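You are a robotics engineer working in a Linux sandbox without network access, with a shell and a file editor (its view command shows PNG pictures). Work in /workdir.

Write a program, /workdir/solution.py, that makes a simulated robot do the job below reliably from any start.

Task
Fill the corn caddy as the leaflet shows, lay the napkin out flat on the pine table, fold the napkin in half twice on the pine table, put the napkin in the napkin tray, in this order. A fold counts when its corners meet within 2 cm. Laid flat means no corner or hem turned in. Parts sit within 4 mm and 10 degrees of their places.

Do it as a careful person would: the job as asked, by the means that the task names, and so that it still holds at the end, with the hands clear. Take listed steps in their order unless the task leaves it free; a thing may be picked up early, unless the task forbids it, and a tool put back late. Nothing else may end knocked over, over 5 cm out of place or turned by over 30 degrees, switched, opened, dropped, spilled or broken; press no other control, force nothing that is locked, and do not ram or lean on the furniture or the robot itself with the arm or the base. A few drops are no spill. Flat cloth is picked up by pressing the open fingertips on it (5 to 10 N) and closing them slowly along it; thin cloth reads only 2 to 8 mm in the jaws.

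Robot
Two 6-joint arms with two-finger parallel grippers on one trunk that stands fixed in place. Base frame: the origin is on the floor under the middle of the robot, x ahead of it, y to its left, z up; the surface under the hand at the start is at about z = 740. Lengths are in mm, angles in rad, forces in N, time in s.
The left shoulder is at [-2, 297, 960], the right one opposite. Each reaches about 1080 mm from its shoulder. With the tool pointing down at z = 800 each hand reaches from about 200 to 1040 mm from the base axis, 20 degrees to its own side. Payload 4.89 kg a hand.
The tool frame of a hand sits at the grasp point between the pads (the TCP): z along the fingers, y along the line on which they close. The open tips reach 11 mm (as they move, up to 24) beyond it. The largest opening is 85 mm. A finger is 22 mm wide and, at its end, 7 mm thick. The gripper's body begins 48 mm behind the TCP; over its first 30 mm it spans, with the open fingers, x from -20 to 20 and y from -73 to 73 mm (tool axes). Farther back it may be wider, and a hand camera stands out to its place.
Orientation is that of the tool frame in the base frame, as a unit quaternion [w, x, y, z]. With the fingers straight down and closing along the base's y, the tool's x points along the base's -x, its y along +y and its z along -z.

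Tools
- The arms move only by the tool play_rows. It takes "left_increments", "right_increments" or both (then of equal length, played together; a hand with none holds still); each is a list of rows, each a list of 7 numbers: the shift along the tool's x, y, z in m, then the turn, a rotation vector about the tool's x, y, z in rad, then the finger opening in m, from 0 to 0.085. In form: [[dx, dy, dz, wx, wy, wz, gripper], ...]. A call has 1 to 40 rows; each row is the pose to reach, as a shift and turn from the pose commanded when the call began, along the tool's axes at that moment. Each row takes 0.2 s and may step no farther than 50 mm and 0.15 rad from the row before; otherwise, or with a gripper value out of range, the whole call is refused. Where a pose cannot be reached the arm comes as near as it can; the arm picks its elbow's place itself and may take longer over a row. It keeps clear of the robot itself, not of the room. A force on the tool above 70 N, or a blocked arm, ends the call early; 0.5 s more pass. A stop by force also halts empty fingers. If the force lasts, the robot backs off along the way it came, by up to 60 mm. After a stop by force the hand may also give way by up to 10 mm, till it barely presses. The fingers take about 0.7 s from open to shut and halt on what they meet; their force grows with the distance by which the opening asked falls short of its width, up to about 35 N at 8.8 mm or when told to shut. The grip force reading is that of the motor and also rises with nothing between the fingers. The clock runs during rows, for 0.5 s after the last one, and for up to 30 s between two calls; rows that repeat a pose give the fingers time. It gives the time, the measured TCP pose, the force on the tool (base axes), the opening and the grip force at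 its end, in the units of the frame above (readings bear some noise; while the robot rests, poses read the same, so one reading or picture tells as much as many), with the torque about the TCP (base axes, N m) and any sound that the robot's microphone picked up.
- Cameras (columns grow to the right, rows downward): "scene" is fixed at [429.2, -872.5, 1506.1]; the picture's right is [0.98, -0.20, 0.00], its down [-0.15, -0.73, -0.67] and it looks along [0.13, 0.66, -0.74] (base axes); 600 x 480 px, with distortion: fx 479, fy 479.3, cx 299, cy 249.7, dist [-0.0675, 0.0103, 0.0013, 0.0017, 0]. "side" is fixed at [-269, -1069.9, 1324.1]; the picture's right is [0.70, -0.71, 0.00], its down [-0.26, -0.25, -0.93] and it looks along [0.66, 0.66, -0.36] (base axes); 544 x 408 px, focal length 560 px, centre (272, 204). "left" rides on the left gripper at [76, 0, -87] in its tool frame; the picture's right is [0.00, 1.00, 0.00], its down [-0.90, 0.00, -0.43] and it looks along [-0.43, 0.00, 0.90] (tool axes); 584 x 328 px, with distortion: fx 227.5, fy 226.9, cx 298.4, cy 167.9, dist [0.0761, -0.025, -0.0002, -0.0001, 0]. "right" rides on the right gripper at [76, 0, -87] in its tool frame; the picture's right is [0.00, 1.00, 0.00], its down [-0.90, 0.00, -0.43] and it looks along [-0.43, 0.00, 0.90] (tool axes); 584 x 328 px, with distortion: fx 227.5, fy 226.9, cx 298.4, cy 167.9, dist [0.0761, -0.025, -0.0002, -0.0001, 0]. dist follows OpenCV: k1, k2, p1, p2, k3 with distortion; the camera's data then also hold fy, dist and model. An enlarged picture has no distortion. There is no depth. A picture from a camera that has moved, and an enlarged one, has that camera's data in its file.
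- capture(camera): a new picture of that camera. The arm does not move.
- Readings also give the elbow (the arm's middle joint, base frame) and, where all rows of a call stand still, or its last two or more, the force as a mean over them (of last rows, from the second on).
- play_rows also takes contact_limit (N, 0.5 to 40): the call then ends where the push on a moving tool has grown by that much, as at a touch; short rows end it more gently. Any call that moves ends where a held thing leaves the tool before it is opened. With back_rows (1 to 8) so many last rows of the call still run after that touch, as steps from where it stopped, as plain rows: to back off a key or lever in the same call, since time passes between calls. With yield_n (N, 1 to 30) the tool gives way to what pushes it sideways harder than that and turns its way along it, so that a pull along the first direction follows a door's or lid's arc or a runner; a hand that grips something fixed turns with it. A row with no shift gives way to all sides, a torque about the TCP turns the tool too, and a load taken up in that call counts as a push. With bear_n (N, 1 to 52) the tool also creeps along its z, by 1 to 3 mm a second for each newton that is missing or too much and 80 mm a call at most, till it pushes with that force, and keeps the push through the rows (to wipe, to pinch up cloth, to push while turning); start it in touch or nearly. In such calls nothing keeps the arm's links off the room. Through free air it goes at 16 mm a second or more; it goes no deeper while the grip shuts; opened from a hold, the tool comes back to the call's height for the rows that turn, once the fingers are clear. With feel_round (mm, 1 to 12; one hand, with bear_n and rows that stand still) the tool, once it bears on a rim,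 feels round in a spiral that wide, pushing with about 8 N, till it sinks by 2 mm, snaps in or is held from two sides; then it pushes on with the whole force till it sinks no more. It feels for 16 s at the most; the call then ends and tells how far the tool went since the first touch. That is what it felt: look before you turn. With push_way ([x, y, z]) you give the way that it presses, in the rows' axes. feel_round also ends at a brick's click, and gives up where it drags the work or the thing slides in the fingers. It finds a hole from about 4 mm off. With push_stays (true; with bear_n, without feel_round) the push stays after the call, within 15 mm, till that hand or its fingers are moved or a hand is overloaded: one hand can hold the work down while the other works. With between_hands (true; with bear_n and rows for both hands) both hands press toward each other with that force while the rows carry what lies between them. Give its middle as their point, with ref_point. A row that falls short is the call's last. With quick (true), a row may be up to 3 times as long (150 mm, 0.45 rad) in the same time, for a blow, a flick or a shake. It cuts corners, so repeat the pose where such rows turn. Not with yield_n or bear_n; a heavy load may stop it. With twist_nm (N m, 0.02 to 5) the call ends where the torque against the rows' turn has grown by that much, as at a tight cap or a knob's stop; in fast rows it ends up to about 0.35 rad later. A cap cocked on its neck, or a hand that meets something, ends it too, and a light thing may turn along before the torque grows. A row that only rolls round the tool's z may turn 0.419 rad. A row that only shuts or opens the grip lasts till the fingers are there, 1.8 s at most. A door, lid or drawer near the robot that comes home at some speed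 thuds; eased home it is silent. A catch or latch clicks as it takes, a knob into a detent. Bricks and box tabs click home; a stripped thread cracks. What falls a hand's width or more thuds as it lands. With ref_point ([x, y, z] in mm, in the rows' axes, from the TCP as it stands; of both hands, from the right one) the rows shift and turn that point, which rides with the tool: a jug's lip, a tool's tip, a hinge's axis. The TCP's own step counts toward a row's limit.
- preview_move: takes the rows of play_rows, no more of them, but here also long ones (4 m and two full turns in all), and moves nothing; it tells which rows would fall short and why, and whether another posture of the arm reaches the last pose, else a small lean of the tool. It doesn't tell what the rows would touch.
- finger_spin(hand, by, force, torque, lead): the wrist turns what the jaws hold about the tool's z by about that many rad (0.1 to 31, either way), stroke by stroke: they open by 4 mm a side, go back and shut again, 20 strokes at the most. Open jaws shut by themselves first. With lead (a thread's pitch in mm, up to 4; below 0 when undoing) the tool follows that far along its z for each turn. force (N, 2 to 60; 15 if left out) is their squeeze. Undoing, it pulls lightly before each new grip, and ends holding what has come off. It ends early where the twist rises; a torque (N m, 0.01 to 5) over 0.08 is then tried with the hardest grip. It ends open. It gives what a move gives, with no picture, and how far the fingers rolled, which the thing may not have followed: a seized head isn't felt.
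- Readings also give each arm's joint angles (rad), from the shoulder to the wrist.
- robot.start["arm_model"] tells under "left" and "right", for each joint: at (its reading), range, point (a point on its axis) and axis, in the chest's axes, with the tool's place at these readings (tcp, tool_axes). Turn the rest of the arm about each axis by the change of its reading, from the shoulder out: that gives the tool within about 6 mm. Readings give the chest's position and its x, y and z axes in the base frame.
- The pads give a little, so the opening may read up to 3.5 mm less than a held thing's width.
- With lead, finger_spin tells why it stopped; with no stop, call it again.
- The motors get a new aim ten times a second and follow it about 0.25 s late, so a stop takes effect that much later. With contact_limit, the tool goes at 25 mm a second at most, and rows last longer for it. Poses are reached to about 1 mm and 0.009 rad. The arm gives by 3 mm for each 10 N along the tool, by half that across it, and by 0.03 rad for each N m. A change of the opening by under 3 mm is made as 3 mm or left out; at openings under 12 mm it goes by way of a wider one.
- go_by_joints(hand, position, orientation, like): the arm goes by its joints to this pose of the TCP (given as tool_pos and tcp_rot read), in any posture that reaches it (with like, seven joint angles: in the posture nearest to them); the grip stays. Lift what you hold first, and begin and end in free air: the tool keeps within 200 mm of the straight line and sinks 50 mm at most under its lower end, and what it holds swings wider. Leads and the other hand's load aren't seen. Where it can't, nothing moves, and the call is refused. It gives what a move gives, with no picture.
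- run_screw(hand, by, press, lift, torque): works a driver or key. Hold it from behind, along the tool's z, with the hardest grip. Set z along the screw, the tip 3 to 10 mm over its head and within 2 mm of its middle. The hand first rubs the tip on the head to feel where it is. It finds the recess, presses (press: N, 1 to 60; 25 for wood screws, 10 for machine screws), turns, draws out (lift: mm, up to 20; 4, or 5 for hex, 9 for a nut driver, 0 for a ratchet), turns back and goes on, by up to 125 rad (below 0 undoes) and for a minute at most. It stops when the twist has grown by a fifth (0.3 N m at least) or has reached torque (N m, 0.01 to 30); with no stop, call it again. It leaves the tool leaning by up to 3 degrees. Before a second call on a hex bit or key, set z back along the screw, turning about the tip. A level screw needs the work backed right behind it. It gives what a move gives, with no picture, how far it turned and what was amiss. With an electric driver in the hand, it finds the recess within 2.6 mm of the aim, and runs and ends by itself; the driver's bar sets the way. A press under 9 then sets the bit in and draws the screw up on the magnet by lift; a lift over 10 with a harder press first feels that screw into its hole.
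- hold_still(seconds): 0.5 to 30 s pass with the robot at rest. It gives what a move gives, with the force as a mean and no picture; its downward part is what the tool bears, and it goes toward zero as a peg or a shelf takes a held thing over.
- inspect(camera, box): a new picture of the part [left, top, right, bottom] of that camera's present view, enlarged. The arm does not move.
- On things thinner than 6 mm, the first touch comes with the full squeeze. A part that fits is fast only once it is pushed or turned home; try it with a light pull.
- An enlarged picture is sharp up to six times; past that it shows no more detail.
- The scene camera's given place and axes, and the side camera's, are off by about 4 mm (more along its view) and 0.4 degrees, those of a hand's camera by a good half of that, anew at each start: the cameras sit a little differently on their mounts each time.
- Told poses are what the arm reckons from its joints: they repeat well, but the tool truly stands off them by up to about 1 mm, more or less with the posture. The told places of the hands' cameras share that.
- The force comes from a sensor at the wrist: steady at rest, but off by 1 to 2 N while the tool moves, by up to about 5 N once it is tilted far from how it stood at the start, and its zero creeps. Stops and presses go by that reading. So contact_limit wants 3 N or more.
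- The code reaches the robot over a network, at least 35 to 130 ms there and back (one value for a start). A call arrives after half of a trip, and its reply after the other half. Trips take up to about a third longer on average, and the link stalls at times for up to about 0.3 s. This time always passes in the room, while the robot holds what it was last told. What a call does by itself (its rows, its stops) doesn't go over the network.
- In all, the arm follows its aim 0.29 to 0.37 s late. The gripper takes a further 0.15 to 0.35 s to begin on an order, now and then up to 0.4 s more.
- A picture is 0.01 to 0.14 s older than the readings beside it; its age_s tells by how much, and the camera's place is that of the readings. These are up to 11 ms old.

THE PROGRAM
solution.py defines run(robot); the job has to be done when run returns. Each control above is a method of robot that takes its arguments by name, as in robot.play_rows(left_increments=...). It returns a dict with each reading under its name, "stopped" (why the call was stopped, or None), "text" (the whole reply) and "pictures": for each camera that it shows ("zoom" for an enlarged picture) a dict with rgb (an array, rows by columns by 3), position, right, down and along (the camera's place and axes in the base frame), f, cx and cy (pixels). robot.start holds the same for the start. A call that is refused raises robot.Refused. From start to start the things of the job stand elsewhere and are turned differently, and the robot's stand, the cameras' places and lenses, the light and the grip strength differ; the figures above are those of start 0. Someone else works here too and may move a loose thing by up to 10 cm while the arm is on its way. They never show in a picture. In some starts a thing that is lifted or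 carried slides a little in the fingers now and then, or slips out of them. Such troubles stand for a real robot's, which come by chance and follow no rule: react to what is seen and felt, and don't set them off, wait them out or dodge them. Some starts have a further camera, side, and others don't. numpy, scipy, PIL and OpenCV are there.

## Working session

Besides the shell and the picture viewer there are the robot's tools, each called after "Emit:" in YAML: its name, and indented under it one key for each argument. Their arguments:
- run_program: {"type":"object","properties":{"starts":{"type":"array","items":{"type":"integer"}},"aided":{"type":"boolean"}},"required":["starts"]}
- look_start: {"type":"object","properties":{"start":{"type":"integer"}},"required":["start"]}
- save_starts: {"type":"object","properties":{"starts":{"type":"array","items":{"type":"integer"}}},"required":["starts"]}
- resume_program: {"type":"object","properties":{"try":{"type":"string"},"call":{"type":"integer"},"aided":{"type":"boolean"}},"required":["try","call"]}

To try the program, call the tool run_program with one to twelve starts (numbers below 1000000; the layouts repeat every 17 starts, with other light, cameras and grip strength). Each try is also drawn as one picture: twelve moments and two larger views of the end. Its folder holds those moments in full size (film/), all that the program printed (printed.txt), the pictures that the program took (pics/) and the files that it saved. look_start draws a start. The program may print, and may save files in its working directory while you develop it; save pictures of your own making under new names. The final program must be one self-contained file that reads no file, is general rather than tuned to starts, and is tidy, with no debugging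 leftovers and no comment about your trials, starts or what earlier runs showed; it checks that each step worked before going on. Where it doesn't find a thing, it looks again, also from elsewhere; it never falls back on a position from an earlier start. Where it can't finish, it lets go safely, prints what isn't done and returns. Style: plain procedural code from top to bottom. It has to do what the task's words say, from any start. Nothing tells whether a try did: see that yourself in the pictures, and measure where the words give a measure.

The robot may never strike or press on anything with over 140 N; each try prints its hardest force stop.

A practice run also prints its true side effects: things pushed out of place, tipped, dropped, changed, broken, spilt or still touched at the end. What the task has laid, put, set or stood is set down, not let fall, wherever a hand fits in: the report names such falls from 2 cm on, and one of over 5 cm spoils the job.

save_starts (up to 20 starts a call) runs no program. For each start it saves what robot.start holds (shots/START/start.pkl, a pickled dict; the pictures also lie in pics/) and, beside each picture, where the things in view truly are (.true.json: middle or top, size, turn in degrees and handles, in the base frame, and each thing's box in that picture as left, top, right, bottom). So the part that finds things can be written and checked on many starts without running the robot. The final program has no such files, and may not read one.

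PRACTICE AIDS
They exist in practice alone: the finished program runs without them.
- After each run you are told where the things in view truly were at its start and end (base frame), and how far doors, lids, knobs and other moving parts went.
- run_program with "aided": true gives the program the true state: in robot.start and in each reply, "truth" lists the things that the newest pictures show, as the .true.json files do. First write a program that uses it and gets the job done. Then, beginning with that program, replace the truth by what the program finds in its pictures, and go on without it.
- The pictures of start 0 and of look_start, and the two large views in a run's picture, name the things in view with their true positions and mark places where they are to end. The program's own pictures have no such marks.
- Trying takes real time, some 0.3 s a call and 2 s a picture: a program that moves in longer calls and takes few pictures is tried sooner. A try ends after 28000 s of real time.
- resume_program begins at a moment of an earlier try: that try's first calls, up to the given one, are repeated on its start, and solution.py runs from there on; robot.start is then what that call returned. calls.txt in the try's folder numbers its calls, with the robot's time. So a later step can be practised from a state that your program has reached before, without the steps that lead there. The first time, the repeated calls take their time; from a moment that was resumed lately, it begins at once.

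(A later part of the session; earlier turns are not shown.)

View /workdir/v/m.png

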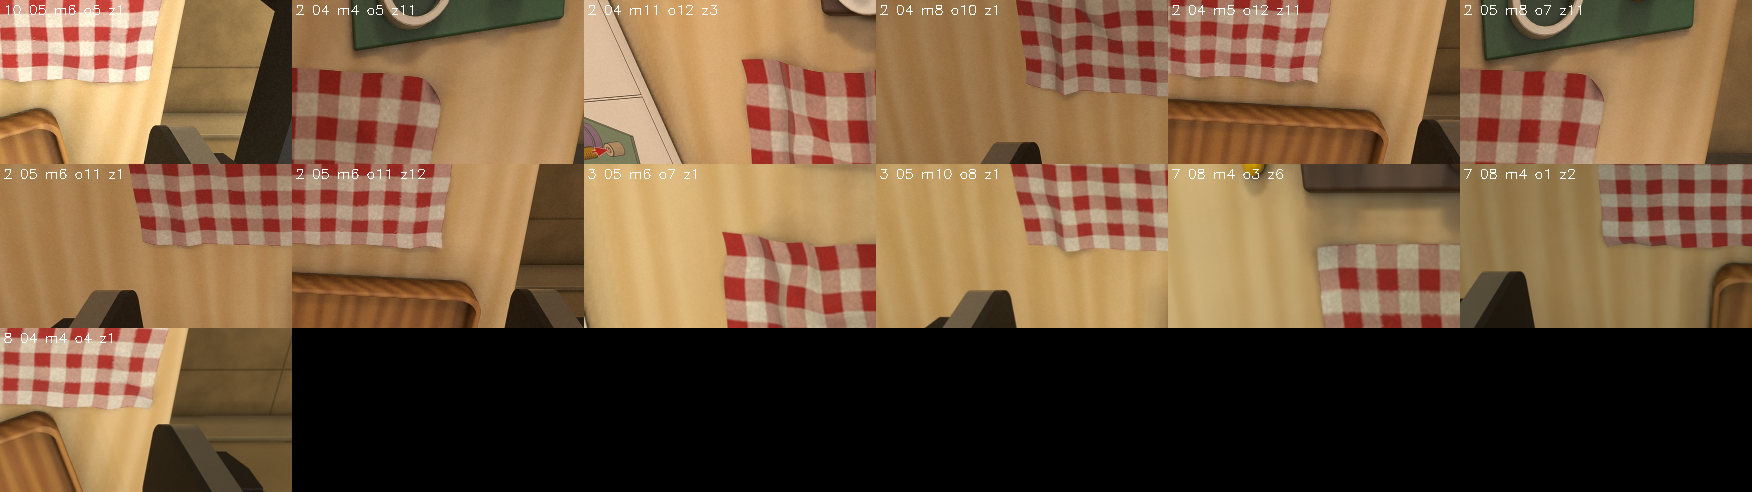

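```bash
cd /workdir; ls; wc -l src/* dev/*.py
```

```text
build.sh
dev
pics
runs
shots
solution.py
src
start0
v
   209 src/10_base.py
   218 src/20_shapes.py
   230 src/30_finding.py
   172 src/35_survey.py
   342 src/40_caddy.py
   158 src/50_cloth.py
   329 src/60_napkin.py
    82 dev/base0.py
    38 dev/c1.py
     9 dev/c2.py
    14 dev/c3.py
    18 dev/caddytools.py
    37 dev/cam.py
   148 dev/cloth.py
    52 dev/devtools.py
    26 dev/dv.py
    16 dev/e1.py
    36 dev/e10.py
    30 dev/e11.py
   128 dev/e12.py
    37 dev/e13.py
    22 dev/e14.py
     3 dev/e15.py
    18 dev/e16.py
    15 dev/e2.py
    64 dev/e3.py
    14 dev/e4.py
   102 dev/e5.py
   179 dev/e6.py
   184 dev/e7.py
    43 dev/e8.py
    54 dev/e9.py
    40 dev/fitdev.py
    18 dev/flatview.py
    29 dev/kin.py
    18 dev/kv.py
    12 dev/maps.py
    14 dev/mm.py
    16 dev/mont.py
    17 dev/names.py
   158 dev/nap0.py
   279 dev/nap_v1.py
     7 dev/off.py
    18 dev/prim.py
    19 dev/t.py
     7 dev/t2.py
    13 dev/t3.py
    10 dev/t4.py
  3702 total
```

```bash
cd /workdir; cat src/10_base.py; cat src/50_cloth.py
```

```text
"""Fills the corn caddy, then spreads the napkin, folds it twice and lays it in its tray.

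Lengths are in mm and angles in degrees, in the base frame.
"""
import re
import time  #dev

import cv2
import numpy as np
from scipy import ndimage, optimize
from scipy.spatial.transform import Rotation

TABLE = 740.0                       # height of the table top
TIP = 24.0                          # shut fingertips reach this far beyond the TCP
HANDS = ('left', 'right')
ARM_AXIS = {'left': np.array([60.0, 420.0]), 'right': np.array([60.0, -420.0])}
UP = np.array([0.0, 0.0, 1.0])

state = {}                          # the robot, its newest readings and what has been found


# ---------------------------------------------------------------- geometry

def unit(v):
    return np.asarray(v, float) / (np.linalg.norm(v, axis=-1, keepdims=True) + 1e-12)


def dist(a, b):
    return np.linalg.norm(np.subtract(a, b), axis=-1)


def heading(v):
    return np.degrees(np.arctan2(v[1], v[0]))


def towards(angle):
    return np.array([np.cos(np.radians(angle)), np.sin(np.radians(angle))])


def left_of(u):
    return np.stack([-u[..., 1], u[..., 0]], -1)


def wrap(angle, period=360):
    return (angle + period / 2) % period - period / 2


def at_height(p, z):
    return np.array([p[0], p[1], z], float)


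def turned(axis, angle):
    return Rotation.from_rotvec(unit(axis) * np.radians(angle)).as_matrix()


def down(yaw, tilt=0):
    """The tool pointing down with its camera on the side opposite `yaw`; `tilt` swings the fingers towards `yaw`."""
    return turned(UP, yaw) @ np.diag([-1.0, 1.0, -1.0]) @ turned([0, 1, 0], -tilt)


# ---------------------------------------------------------------- moving

def act(name, **args):
    reply = getattr(state['robot'], name)(**args)
    if 'left_tool_pos' in reply:
        state['now'] = reply
    if 'truth' in reply: state['truth'] = reply['truth']  #dev
    if reply.get('stopped'): log('stopped', name, reply['stopped'][:90])  #dev
    return reply


def pose(hand):
    w, x, y, z = state['now'][hand + '_tcp_rot']
    return np.array(state['now'][hand + '_tool_pos'], float), Rotation.from_quat([x, y, z, w]).as_matrix()


def width(hand):
    return state['now'][hand + '_width']


def track_of(legs, step, turn):
    """Cuts legs into rows. A leg maps a hand to (place, axes, opening), None for unchanged; 'rows' is its least length."""
    hands = [h for h in HANDS if any(h in leg for leg in legs)]
    last = {h: (*pose(h), state['opening'][h]) for h in hands}
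    track = []
    for leg in legs:
        goal, spin, rows = {}, {}, leg.get('rows', 1)
        for h in hands:
            asked = (*leg.get(h, ()), None, None, None)
            goal[h] = [old if new is None else np.array(new, float) for old, new in zip(last[h], asked)]
            spin[h] = Rotation.from_matrix(last[h][1].T @ goal[h][1]).as_rotvec()
            rows = max(rows, int(np.ceil(max(dist(goal[h][0], last[h][0]) / step, np.linalg.norm(spin[h]) / turn))))
        for f in np.arange(1, rows + 1) / rows:
            track.append({h: (last[h][0] + (goal[h][0] - last[h][0]) * f,
                              last[h][1] @ Rotation.from_rotvec(spin[h] * f).as_matrix(),
                              last[h][2] + (goal[h][2] - last[h][2]) * f) for h in hands})
        last = goal
    return track


def increments(track):
    rows = {}
    for h in track[0]:
        p, R = pose(h)
        rows[h + '_increments'] = [[*(R.T @ (row[h][0] - p) / 1000).tolist(),
                                    *Rotation.from_matrix(R.T @ row[h][1]).as_rotvec().tolist(),
                                    float(np.clip(row[h][2], 0, 85)) / 1000] for row in track]
    return rows


def glide(legs, step=45, turn=0.135, carrying=False, **options):
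    """Plays the legs and tells whether they ran to their end. Only a hand that is carrying stops for a lost hold."""
    track = track_of(legs, step, turn)
    while track:
        far = any(dist(track[0][h][0], pose(h)[0]) > 1.08 * step or
                  Rotation.from_matrix(pose(h)[1].T @ track[0][h][1]).magnitude() > 1.08 * turn for h in track[0])
        if far:
            track = track_of([track[0]], step, turn) + track[1:]
        part = track[:40]
        stopped = act('play_rows', **increments(part), **options)['stopped']
        row = re.search(r'row (\d+)', stopped or '')
        done = min(int(row.group(1)), len(part)) if row else len(part)
        for h, (_, _, opening) in part[done - 1].items():
            state['opening'][h] = float(opening)
        if stopped and (carrying or 'left the tool' not in stopped):
            return False
        track = track[done - bool(stopped and done > 1):]
    return True


def playable(legs):
    reply = act('preview_move', **increments(track_of(legs, 4000, 7)))
    return not any(reply.get(hand + ' hand would fall short') for hand in HANDS)


def hurry(legs, **options):
    return glide(legs, step=100, turn=0.3, quick=True, **options)


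# ---------------------------------------------------------------- pictures

def capture(camera):
    return act('capture', camera=camera)['pictures'][camera]


def enlarge(camera, box):
    return act('inspect', camera=camera, box=[int(round(b)) for b in box])['pictures']['zoom']


def lens(pic):
    K = np.array([[pic['f'], 0, pic['cx']], [0, pic.get('fy', pic['f']), pic['cy']], [0, 0, 1.0]])
    return K, np.array(pic.get('dist', [0.0] * 5), float), np.array([pic['right'], pic['down'], pic['along']], float)


def project(pic, points):
    K, d, axes = lens(pic)
    c = (np.asarray(points, float) - pic['position']) @ axes.T
    z = np.maximum(c[..., 2], 1e-3)
    x, y = c[..., 0] / z, c[..., 1] / z
    r2 = np.minimum(x * x + y * y, 3.0)
    k = 1 + d[0] * r2 + d[1] * r2 * r2
    u = x * k + 2 * d[2] * x * y + d[3] * (r2 + 2 * x * x)
    v = y * k + d[2] * (r2 + 2 * y * y) + 2 * d[3] * x * y
    return np.stack([K[0, 0] * u + K[0, 2], K[1, 1] * v + K[1, 2]], -1)


def rays(pic, pixels):
    K, d, axes = lens(pic)
    n = cv2.undistortPoints(np.asarray(pixels, float).reshape(-1, 1, 2), K, d).reshape(-1, 2)
    v = np.c_[n, np.ones(len(n))] @ axes
    return v / np.linalg.norm(v, axis=1, keepdims=True)


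def on_plane(pic, pixels, z):
    v = rays(pic, pixels)
    return pic['position'] + v * ((z - pic['position'][2]) / v[:, 2])[:, None]


def top_map(pic, centre, half=300, z=TABLE + 2):
    """The picture redrawn from straight above at 1 mm a pixel, where it has data, and the place of its first pixel."""
    g = np.arange(-half, half, dtype=float)
    X, Y = np.meshgrid(centre[0] + g, centre[1] + g)
    px = project(pic, np.dstack([X, Y, np.full_like(X, z)])).astype(np.float32)
    h, w = pic['rgb'].shape[:2]
    seen = (px[..., 0] > 0) & (px[..., 0] < w - 1) & (px[..., 1] > 0) & (px[..., 1] < h - 1)
    return cv2.remap(pic['rgb'], px[..., 0], px[..., 1], cv2.INTER_LINEAR), seen, np.array(centre[:2], float) - half


def disc(r):
    return cv2.getStructuringElement(cv2.MORPH_ELLIPSE, (2 * r + 1, 2 * r + 1))


def smooth(img, sigma):
    return cv2.GaussianBlur(np.float32(img), (0, 0), sigma)


def grow(mask, r):
    return cv2.distanceTransform(np.uint8(~(mask > 0)), cv2.DIST_L2, 5) <= r


def local_mean(img, where, sigma):
    if not where.any():
        return np.zeros_like(img)
    return (smooth(img * where, sigma) + 1e-3 * img[where].mean()) / (smooth(where, sigma) + 1e-3)


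def sample(img, points):
    p = np.round(points).astype(int)
    return img[np.clip(p[..., 1], 0, img.shape[0] - 1), np.clip(p[..., 0], 0, img.shape[1] - 1)]


# ---------------------------------------------------------------- seeing the napkin

SIDE = 355.0                        # the napkin's side
CHECK = SIDE / 24                   # one square of its pattern


def cloth_map(rgb, seen):
    """Finds the red and white napkin in a top map: its mask, red squares, outline and the run of its weave."""
    L = np.log(smooth(rgb, 1.2) + 4)
    bg, rg = L[..., 2] - L[..., 1], L[..., 0] - L[..., 1]
    lit = seen & (L[..., 0] > np.percentile(L[..., 0][seen], 70) - 0.6)
    wood = lit & (bg < np.percentile(bg[lit], 45))
    tint = bg + 1.3 * rg
    tint -= np.median(tint[wood])
    red = seen & (tint > 0.6) & (cv2.morphologyEx(tint, cv2.MORPH_TOPHAT, np.ones((25, 25))) > 0.5)
    peaks = red & (tint == cv2.dilate(tint, disc(7)))
    labels = cv2.connectedComponents(np.uint8(grow(red, 17)))[1]
    votes = np.bincount(labels[peaks], minlength=2)
    if votes.max() < 8:
        return None
    red &= labels == votes.argmax()
    level = np.median(tint[peaks & red])
    bright = L[..., 0] > local_mean(L[..., 0], red, 15) - 0.5
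    sure = seen & grow(red, 24) & bright & (tint > 0.24 * level)
    sure = cv2.morphologyEx(np.uint8(sure), cv2.MORPH_OPEN, disc(2)) > 0
    inner = ndimage.binary_fill_holes(~grow(~grow(sure, 10), 11))
    bare = seen & ~grow(sure, 14) & (np.abs(tint) < 0.2) & bright
    hi, lo = local_mean(bg, sure & ~red, 14), local_mean(bg, bare, 14)
    pale = seen & grow(sure, 17) & bright & (bg > (hi + lo) / 2) & (bg > lo + 0.06)
    mask = ndimage.binary_fill_holes(pale | inner | (sure & (tint > 0.4 * level)))
    n, labels, stats, _ = cv2.connectedComponentsWithStats(cv2.morphologyEx(np.uint8(mask), cv2.MORPH_OPEN, disc(3)))
    if n < 2:
        return None
    mask = np.uint8(labels == 1 + stats[1:, 4].argmax())
    inside = ~grow(mask == 0, 2)
    shade = np.exp(-rg)
    gy, gx = np.gradient(smooth((shade - local_mean(shade, inside, 15)) * inside, 3.5))
    saddle = (np.gradient(gx, axis=1) - np.gradient(gy, axis=0) + 2j * np.gradient(gx, axis=0)) * ~grow(mask == 0, 7)
    return {'mask': mask, 'red': (tint > 0.62 * level) & (mask > 0), 'outline': outline_of(mask),
            'weave': saddle * saddle / (np.abs(saddle) + 1e-9), 'share': mask.sum() / SIDE ** 2,
            'middle': np.array(ndimage.center_of_mass(mask))[::-1], 'cut': (grow(mask, 3) & ~seen).any()}


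def outline_of(mask):
    """The outline at even steps of 2 mm, with the inside on its left."""
    P = max(cv2.findContours(mask, cv2.RETR_EXTERNAL, cv2.CHAIN_APPROX_NONE)[0], key=len)[:, 0].astype(float)
    if cv2.contourArea(P.astype(np.float32), True) < 0:
        P = P[::-1]
    P = ndimage.gaussian_filter1d(np.vstack([P, P[:1]]), 1.0, axis=0, mode='wrap')
    along = np.r_[0, np.cumsum(dist(P[1:], P[:-1]))]
    at = np.arange(0, along[-1], 2.0)
    return np.c_[np.interp(at, along, P[:, 0]), np.interp(at, along, P[:, 1])]


def hems(cloth):
    """Straight stretches of the outline that run with the weave, best first: (score, one end, other end, fit)."""
    P = cloth['outline']
    along = np.roll(P, -6, 0) - np.roll(P, 6, 0)
    along /= np.linalg.norm(along, axis=1, keepdims=True) + 1e-9
    band = P[:, None] + np.arange(8, 24, 3)[None, :, None] * left_of(along)[:, None]
    weave = ndimage.gaussian_filter1d(sample(cloth['weave'], band).sum(1), 6, mode='wrap')
    skew = np.degrees(np.abs(np.angle(weave * np.exp(-4j * np.arctan2(along[:, 1], along[:, 0]))))) / 4
    good = np.clip((17 - skew) / 8, -1, 1)
    ends = {int(dist(P, v).argmin()) for v in cv2.approxPolyDP(P.astype(np.float32)[:, None], 3, True)[:, 0]}
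    found = []
    for i in ends:
        for j in ends:
            length, run = dist(P[i], P[j]), np.arange(i, j + (j < i) * len(P) + 1) % len(P)
            if length < 120 or 2 * len(run) > min(1.13 * length, SIDE + 25):
                continue
            if (along[run[6:-6]] @ unit(P[j] - P[i])).min() > 0.72:
                fit = good[run[5:-5]].mean()
                found.append((2 * len(run) * fit, P[i], P[j], fit))
    return sorted(found, key=lambda hem: -hem[0])


def tips(cloth):
    """The pointed places of the outline and how pointed they are."""
    round_ = disc(35).astype(np.float32)
    sharp = 1 - sample(cv2.filter2D(np.float32(cloth['mask']), -1, round_ / round_.sum()), cloth['outline'])
    peak = (sharp == ndimage.maximum_filter1d(sharp, 27, mode='wrap')) & (sharp > 0.55)
    return cloth['outline'][peak], sharp[peak]


def red_grid(cloth):
    """The red squares that hang together as one grid: their columns and rows, and their middles."""
    core = cv2.erode(np.uint8(cloth['red']), np.ones((3, 3)))
    _, _, stats, middles = cv2.connectedComponentsWithStats(core, connectivity=4)
    middles = middles[1:][(stats[1:, 4] > 12) & (stats[1:, 4] < 400)]
    if len(middles) < 9:
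        return np.zeros((1, 2), int), np.zeros((1, 2))
    u = towards(np.degrees(np.angle(cloth['weave'].sum())) / 4) * 2 * CHECK
    first = int(dist(middles, middles.mean(0)).argmin())
    found, used, todo = {(0, 0): middles[first]}, {first}, [((0, 0), np.array([u, left_of(u)]))]
    for key, steps in todo:
        for axis, sign in ((0, 1), (0, -1), (1, 1), (1, -1)):
            beside = (key[0] + sign * (axis == 0), key[1] + sign * (axis == 1))
            off = dist(middles, found[key] + sign * steps[axis])
            k = int(off.argmin())
            if beside not in found and k not in used and off[k] <= 9:
                new = steps.copy()
                new[axis] = (steps[axis] + sign * (middles[k] - found[key])) / 2
                found[beside] = middles[k]
                used.add(k)
                todo.append((beside, new))
    keys = np.array(list(found))
    return keys - keys.min(0), np.array(list(found.values()))


def on_cloth(known, seen, wanted):
    """Where the cloth's own points `wanted` lie, going by the nearby points `known` that are `seen`."""
    places = []
    for point in np.reshape(wanted, (-1, 2)):
        r = dist(known, point)
        weight = np.exp((r.min() - r) / 22)[:, None]
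        places.append(np.linalg.lstsq(np.c_[np.ones(len(r)), known - point] * weight, seen * weight, rcond=None)[0][0])
    return np.array(places)


def top_layer(cloth, folds):
    """The uppermost layer of a napkin folded so many times, going by its squares; None if they don't all show.

    Gives its rim side by side, its corners and midlines, how much of it is missing at the rim,
    and how far the napkin's outline stands out beyond it.
    """
    keys, seen = red_grid(cloth)
    count = keys.max(0) + 1
    if sorted(count) != [[12, 12], [6, 12], [6, 6]][folds] or len(keys) < 0.9 * count.prod():
        return None
    depth = sample(cv2.distanceTransform(cloth['mask'], cv2.DIST_L2, 5), seen)
    first = [0.5 if np.median(depth[keys[:, k] == 0]) < np.median(depth[keys[:, k] == count[k] - 1]) else 1.5 for k in (0, 1)]
    known, size = (2 * keys + first) * CHECK, 2 * count * CHECK
    whole = ((known > CHECK) & (known < size - CHECK)).all(1)
    s = np.linspace(0, 1, 25)
    edge = np.vstack([np.c_[s, 0 * s], np.c_[0 * s + 1, s], np.c_[s[::-1], 0 * s + 1], np.c_[0 * s, s[::-1]]])
    rim = on_cloth(known[whole], seen[whole], edge * size).reshape(4, -1, 2)
    drawn = cv2.fillPoly(np.ones_like(cloth['mask']), [np.int32(np.round(rim.reshape(-1, 2)))], 0)
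    return {'rim': rim + cloth['origin'], 'corners': rim[:, 0] + cloth['origin'],
            'midlines': np.array([[rim[3, 12], rim[1, 12]], [rim[0, 12], rim[2, 12]]]) + cloth['origin'],
            'missing': sample(cv2.distanceTransform(1 - cloth['mask'], cv2.DIST_L2, 5), rim),
            'beyond': sample(cv2.distanceTransform(drawn, cv2.DIST_L2, 5), cloth['outline']).max()}


def box_of(cloth):
    """The corners of the four straight sides that fit the outline."""
    P = cloth['outline']
    box = cv2.boxPoints(cv2.minAreaRect(P.astype(np.float32))).astype(float)
    normals, offsets = [], []
    for a, b in zip(box, np.roll(box, -1, 0)):
        along, off = (P - a) @ unit(b - a), np.abs((P - a) @ left_of(unit(b - a)))
        side = P[(along > 15) & (along < dist(a, b) - 15) & (off < 35)]
        line = cv2.fitLine(np.float32(side if len(side) > 8 else [a, b]), cv2.DIST_HUBER, 0, 0.01, 0.01).ravel()
        normals.append(left_of(line[:2]))
        offsets.append(left_of(line[:2]) @ line[2:])
    return np.array([np.linalg.lstsq(np.array([normals[k - 1], normals[k]]), [offsets[k - 1], offsets[k]], rcond=None)[0]
                     for k in range(4)])
```

```bash
cd /workdir; cat src/60_napkin.py
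```

```text
# ---------------------------------------------------------------- handling the napkin

ON_TABLE = TABLE + TIP + 5          # TCP height with the fingertips just above the cloth
FLAP = 46                           # pinches stay this far from a hem, so that they crease no corner


def abreast(middle, facing, span, z, opening=None, rows=1, tilt=0):
    """A leg with the fingertips of both hands on a line through `middle` that lies across `facing`."""
    across = towards(facing + 90)
    leg = {'rows': rows}
    for hand, side in zip(HANDS, (1, -1)):
        R = turned([*across, 0], -tilt) @ down(facing - side * 90)
        leg[hand] = (at_height(middle + side * across * span / 2, z - TIP) - TIP * R[:, 2], R, opening)
    return leg


def line_of(left, right):
    return (left + right) / 2, wrap(heading(left - right) - 90), dist(left, right)


def hands_line():
    return line_of(*[(p + TIP * R[:, 2])[:2] for p, R in map(pose, HANDS)])


def hands_for(p, q):
    """The two points as (left, right) for two hands at once, or None where the arms have no room for that."""
    options = []
    for left, right in ((p, q), (q, p)):
        facing = line_of(left, right)[1]
        reach = max(dist(left, ARM_AXIS['left']), dist(right, ARM_AXIS['right']))
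        wrists = left + 100 * unit((60, 290) - left), right + 100 * unit((60, -290) - right)
        room = min(dist(a, b) for a in (left, wrists[0]) for b in (right, wrists[1]))
        if -93 <= facing <= 112 and reach < 885 and room > 128:
            options.append((abs(facing) + reach / 10, left, right))
    return min(options, key=lambda option: option[0])[1:] if options else None


def holding(hand):
    return 0.6 < width(hand) < 20


def look_at_napkin(at=None):
    """Maps the napkin from above with the right hand's camera."""
    at = state['lane'] if at is None else at
    hurry([{'left': (at_height(state['lane'] + (-30, 300), 1000), down(-70), 85),
            'right': (at_height(at + (0, -52), 1153), down(90), 85)}, {'right': ()}])
    rgb, seen, origin = top_map(enlarge('right', [105, 0, 490, 216]), at)
    cloth = cloth_map(rgb, seen)
    if cloth:
        cloth['origin'] = origin
    dev_view(rgb, seen, origin, cloth)  #dev
    return cloth


def press_shut(hands, force):
    """Presses the open fingertips on the cloth and draws them slowly together."""
    opening = max(state['opening'][h] for h in hands)
    legs = [{h: () for h in hands}]
    for k, gap in enumerate([*np.linspace(opening, 13, int((opening - 13) / 3.3) + 1)[1:], 0]):
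        legs.append({h: (pose(h)[0] + pose(h)[1][:, 0] * 0.4 * (-1) ** k, None, gap) for h in hands})
    if not glide(legs + [{h: () for h in hands}] * 2, bear_n=force):
        glide([{h: (pose(h)[0] + UP, None, 0) for h in hands}])


def come_down(left, right, opening, clear=0, tilt=0):
    """Brings the fingertips to just above two points of the cloth, and tells whether they got there."""
    middle, facing, span = line_of(left, right)
    goal = abreast(middle, facing, span, ON_TABLE + clear, rows=2, tilt=tilt)
    hurry([abreast(middle, facing, max(span, 240), 900, opening), abreast(middle, facing, span, 830, tilt=tilt), goal])
    if not all(dist(pose(h)[0], goal[h][0]) < 7 for h in HANDS): log('SHORT', info())  #dev
    return all(dist(pose(h)[0], goal[h][0]) < 7 for h in HANDS)


def pinch(left, right, opening, force, shifts=None):
    """Pinches the cloth up at two points; a hand that gets nothing tries again, wider and shifted."""
    if not come_down(left, right, opening):
        return False
    aims = dict(zip(HANDS, (left, right)))
    press_shut(HANDS, force)
    log('pinch', opening, force, info())  #dev
    for k in (1, 2, 3):
        empty = [h for h in HANDS if width(h) < 1.1]
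        if not empty or shifts is None:
            break
        again = {h: aims[h] + k * shifts[HANDS.index(h)] for h in empty}
        glide([{h: (at_height(p, ON_TABLE + 12),) for h, p in again.items()},
               {**{h: (None, None, opening + 6 * k) for h in empty}, 'rows': 3},
               {**{h: (at_height(p, ON_TABLE),) for h, p in again.items()}, 'rows': 2}])
        press_shut(empty, force + 4)
        log('retry', info())  #dev
    return all(holding(h) for h in HANDS)


def carry(legs, **options):
    return glide(legs, carrying=True, **options) and all(holding(h) for h in HANDS)


def open_and_rise(opening):
    glide([{**{h: (None, None, opening) for h in HANDS}, 'rows': 3}, {h: () for h in HANDS},
           {**{h: (pose(h)[0] + 95 * UP,) for h in HANDS}, 'rows': 2}])


def give_up_hold():
    """Lays whatever the hands still hold of the napkin down in the lane, and lets go."""
    log('LOST', info())  #dev
    holders = [h for h in HANDS if holding(h)]
    if len(holders) == 1 and pose(holders[0])[0][2] > 850:
        hand, lane = holders[0], state['lane']
        side = 1 if hand == 'left' else -1
        other = HANDS[hand == 'left']
        hurry([{other: (at_height(lane + (-30, -side * 330), 1080), down(side * 70), 85),
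                hand: (at_height(lane + (-130, 0), 1200), down(-side * 90))}])
        glide([{hand: (at_height(lane + (200, 0), 790),)}, {hand: (at_height(lane + (210, 0), ON_TABLE),)}])
    elif holders:
        glide([{h: (at_height(pose(h)[0], ON_TABLE + 2),) for h in holders}])
    open_and_rise(50)


def footing(cloth, point, along, opening):
    """The place near `point` where both open fingertips stand on the cloth."""
    near = point + np.dstack(np.meshgrid(np.arange(-50, 51, 1.5), np.arange(-50, 51, 1.5))).reshape(-1, 2)
    half = opening / 2
    feet = np.array([a * along + b * left_of(along) for a in (-8, 0, 8) for b in (-half - 5, -half, 0, half, half + 5)])
    cover = sample(cloth['mask'], near[:, None] + feet).mean(1)
    return near[np.argmax(cover * 120 - dist(near, point))] + cloth['origin']


def drawn_way(points, inward):
    """The way along x in which the hands will draw a napkin that they take at these points."""
    return -1 if inward @ towards(line_of(*points)[1]) > 0 else 1


def choose_hem(cloth, flaw=None):
    """The hands' points at the best hem, its inward direction and whether it is a whole side.

    A `flaw` at the rim is best brought to the table's front edge, which can turn it out.
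    """
    best = None
    for score, a, b, fit in hems(cloth) if cloth['share'] > 0.33 else []:
        along = unit(b - a)
        inward = left_of(along)
        if score * 1.3 < (best[0] if best else 120):
            break
        points = hands_for(footing(cloth, a + 14 * along + FLAP * inward, along, 40),
                           footing(cloth, b - 14 * along + FLAP * inward, along, 40))
        if points:
            if flaw is not None and ((flaw - a) @ inward < SIDE / 2) == (drawn_way(points, inward) < 0):
                score *= 1.3
            if score > (best[0] if best else 120):
                best = score, points, inward, dist(a, b) > 305 and fit > 0.9
    return best and best[1:]


def choose_tips(cloth):
    """The hands' points near two tips of a heap that have all the rest on one side, and the way to that rest."""
    points, sharp = tips(cloth)
    best = None
    for i in range(len(points)):
        for j in range(i):
            along = unit(points[i] - points[j])
            inward = left_of(along) * np.sign((cloth['middle'] - points[i]) @ left_of(along))
            score = sharp[i] + sharp[j] + ((cloth['outline'] - points[i]) @ inward).min() / 200 + 0.05 * np.random.rand()
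            if dist(points[i], points[j]) > 140 and (best is None or score > best[0]):
                pair = hands_for(*[footing(cloth, p + 36 * unit(cloth['middle'] - p), along, 44) for p in points[[i, j]]])
                if pair:
                    best = score, pair, inward, False
    return best and best[1:]


def spread(points, inward, whole_side, heap):
    """Lifts the napkin by two points and drapes it along the lane. Gives the way it was drawn along x, or 0."""
    along = unit(points[0] - points[1])
    way = drawn_way(points, inward)
    if not pinch(*points, 44 if heap else 40, 9, (3 * inward - 4 * along, 3 * inward + 4 * along)):
        give_up_hold()
        return 0
    middle, facing, span = hands_line()
    lane, ahead = state['lane'], np.array([way, 0.0])
    top, start = (1095, lane - 190 * ahead) if whole_side else (1185, lane - (45, 0) - 155 * ahead)
    rise = middle + 90 * inward
    rise[0] = np.clip(rise[0], lane[0] - 200, lane[0] + 140)
    held = carry([abreast(middle + 20 * inward, facing, span - 5, 830, rows=2), abreast(rise, 0.7 * facing, span - 6, 1060),
                  abreast(start, 0, max(span - 7, 150), top)], step=70, turn=0.22, quick=True)
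    if held and not whole_side:
        glide([abreast(start, 0, SIDE - 5, top)], contact_limit=3)
        span = hands_line()[2] - 6
    legs = [abreast(start, 0, span - 4, min(top, 1150) - 25, rows=2)]
    if whole_side and way < 0:
        end = np.array([state['edge'] - 8, lane[1]])
        legs += [abreast(end + (50, 0), 0, span - 3, 810, tilt=-15), abreast(end, 0, span - 2, ON_TABLE + 9, rows=2, tilt=-20)]
    else:
        end = lane + (140 if heap else 165) * ahead
        legs += [abreast(end - 40 * ahead, 0, span - 3, 818), abreast(end, 0, span - 2, 806, rows=2),
                 abreast(end - state['sweep'] * ahead, 0, span - 2, ON_TABLE + 2, rows=3)]
    if not (held and carry(legs)):
        give_up_hold()
        return 0
    open_and_rise(44)
    return way


def drag(cloth, way, length, inset=36):
    """Presses on the napkin near its two corners that lie foremost along `way`, and drags it that way along x."""
    box = box_of(cloth) + cloth['origin']
    a, b = box[np.argsort(-way * box[:, 0])[:2]]
    along = unit(b - a)
    inward = left_of(along) * np.sign(-way * left_of(along)[0])
    points = hands_for(a + 36 * along + inset * inward, b - 36 * along + inset * inward)
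    tilt = -20 if way < 0 else 0
    if points and come_down(*points, 0, 3, tilt):
        middle, facing, span = line_of(*points)
        end = np.array([np.clip(middle[0] + way * length, state['edge'] + 16, state['edge'] + 425),
                        middle[1] + np.clip(state['lane'][1] - middle[1], -15, 15)])
        glide([{**{h: () for h in HANDS}, 'rows': 3}, abreast(end, facing / 2, span + 10, ON_TABLE + 3, rows=6, tilt=tilt)], bear_n=5)
    hurry([{h: (pose(h)[0] + 90 * UP,) for h in HANDS}])


def let_slide_out(ahead, tilt, opening=22):
    """Opens the leaning hands off the finger that lies under the fold, and draws that finger out forwards."""
    lean = np.radians(abs(tilt))
    back = np.r_[-np.cos(lean) * ahead, np.sin(lean)] * opening / 2
    places = {h: pose(h)[0] + back for h in HANDS}
    glide([{**{h: (places[h], None, opening) for h in HANDS}, 'rows': 3}, {h: () for h in HANDS},
           {**{h: (places[h] + np.r_[ahead * 0.6 * abs(tilt), 4],) for h in HANDS}, 'rows': 3},
           {h: (places[h] + np.r_[ahead * 0.6 * abs(tilt), 95],) for h in HANDS}])


def fold_over(facing, ahead, end, run, taut, bite):
    """With the fold line `bite` deep in the fingers: lifts the napkin clear and draws it down along `ahead` to `end`."""
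    middle, was, span = hands_line()
    hang = ON_TABLE + SIDE / 2 - bite
    start, tilt = end - run * ahead, -45 * np.sign(ahead @ towards(facing))
    if not carry([abreast(middle, was, span - 1, 800, rows=2), abreast(middle, was, span - 1, 860, rows=2),
                  abreast(middle, was, taut, hang + 18, rows=2),
                  abreast(start, facing, taut, hang + 18, rows=4), abreast(start, facing, taut, hang + 10, rows=2)]):
        return give_up_hold()
    peek('hang')  #dev
    if not carry([abreast(start + 0.3 * run * ahead, facing, taut, hang - 32, rows=3, tilt=0.4 * tilt),
                  abreast(end - 0.3 * run * ahead, facing, taut, 795, tilt=0.85 * tilt),
                  abreast(end - 30 * ahead, facing, taut, 778, rows=2, tilt=tilt),
                  abreast(end, facing, taut, ON_TABLE + 5, rows=2, tilt=tilt)]):
        return give_up_hold()
    peek('laid')  #dev
    let_slide_out(ahead, tilt)


def first_fold(cloth, sheet):
    """Folds the flat napkin over the midline that runs away from the robot."""
    points = hands_for(*max(sheet['midlines'], key=lambda line: abs(line[0, 0] - line[1, 0])) + cloth['origin'])
    if not points:
        return False
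    along = unit(points[0] - points[1])
    if pinch(*points, 42, 12, (-4 * along, 4 * along)):
        span = hands_line()[2]
        fold_over(90 * np.sign(hands_line()[1]), towards(-90), state['lane'] + (-15, -55), 250, span + SIDE - 31 - dist(*points), 17)
    else:
        give_up_hold()
    return True


def closing(opening):
    """The openings, row by row, by which the fingers shut slowly."""
    return [*np.linspace(opening, 13, int((opening - 13) / 3.3) + 1), 0, 0, 0]


def second_fold(cloth, way):
    """Folds the halved napkin over its short midline, and draws it down along `way`.

    The right hand pinches at the folded edge. The left one shuts on the open edge while the right one
    drags the napkin along, so that the table doesn't hold the lower layer back.
    """
    box = box_of(cloth) + cloth['origin']
    k = int(dist(box[0], box[1]) < dist(box[1], box[2]))
    right, left = sorted([(box[k] + box[k + 1]) / 2, (box[k + 2] + box[(k + 3) % 4]) / 2], key=lambda p: p[1])
    along = unit(right - left)
    opening = state['bite']
    if not come_down(left + 18 * along, right - state['edge_in'] * along, opening):
        return give_up_hold()
    press_shut(['right'], 10)
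    log('F', info())  #dev
    p, q, gaps = pose('left')[0], pose('right')[0], [opening] + closing(opening)
    slides = np.cumsum([4] + [5] * (len(gaps) - 4) + [9] * 3)
    legs = [{'left': (p + np.r_[slide * along, 0], None, gap), 'right': (q + np.r_[(slide + 3) * along, 0],)}
            for gap, slide in zip(gaps, slides)]
    glide([{h: () for h in HANDS}] + legs + [{h: () for h in HANDS}], bear_n=state['press'])
    peek('slid')  #dev
    middle, facing, span = hands_line()
    if not carry([abreast(middle, facing, span, ON_TABLE + 20, rows=3)]):
        return give_up_hold()
    peek('tent')  #dev
    glide([abreast(middle, facing, span, ON_TABLE + 20, 22, rows=2), abreast(middle, facing, span, ON_TABLE + 20, rows=2),
           abreast(middle, facing, span, ON_TABLE + 1, rows=3)])
    peek('astride')  #dev
    glide([abreast(middle, facing, span, ON_TABLE + 1, 0, rows=4), abreast(middle, facing, span, ON_TABLE + 1, rows=2)])
    peek('bite')  #dev
    fold_over(0, np.array([way, 0.0]), state['lane'] + (-20 + 150 * way, 20), 320, span - 1, 30)


def into_tray(cloth, way):
    """Takes the folded napkin by its last fold and draws it over the tray's rim, which keeps its free edges straight.

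    One finger of each hand holds the napkin down while the other, on the table, shoves the fold up against it.
    """
    box = box_of(cloth) + cloth['origin']
    right, left = sorted(box[np.argsort(-way * box[:, 0])[:2]], key=lambda p: p[1])
    along = unit(left - right)
    inward = left_of(along) * np.sign(-way * left_of(along)[0])
    if not come_down(left - 18 * along + 12 * inward, right + 14 * along + 12 * inward, 36, 4, -6 * way):
        return give_up_hold()
    peek('bdown')  #dev
    glide([{h: (pose(h)[0] + np.r_[inward * (36 - max(gap, 6)) / 2, 0], None, gap) for h in HANDS}
           for gap in [36] + closing(36)], bear_n=8)
    peek('bshut'); peek('bshutR', 'right')  #dev
    middle, was, span = hands_line()
    centre, facing = state['tray']
    ahead = way * towards(facing)

    def over_tray(forward, z, lean, rows):
        return abreast(centre + forward * ahead, facing, span - 2, z, None, rows, -way * lean)
    held = carry([abreast(middle + 10 * inward, was, span - 2, 800, rows=2), abreast(middle + 70 * inward, was, span - 2, 975),
                  over_tray(-160, 975, 30, 1), over_tray(-160, 926, 30, 3)])
    peek('thang')  #dev
    if not (held and carry([over_tray(-105, 918, 30, 2), over_tray(-50, 880, 30, 2), over_tray(0, 830, 25, 2),
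                            over_tray(45, 795, 20, 2), over_tray(66, ON_TABLE + 11, 15, 2)])):
        return give_up_hold()
    peek('in')  #dev
    let_slide_out(ahead, 15, 30)
```

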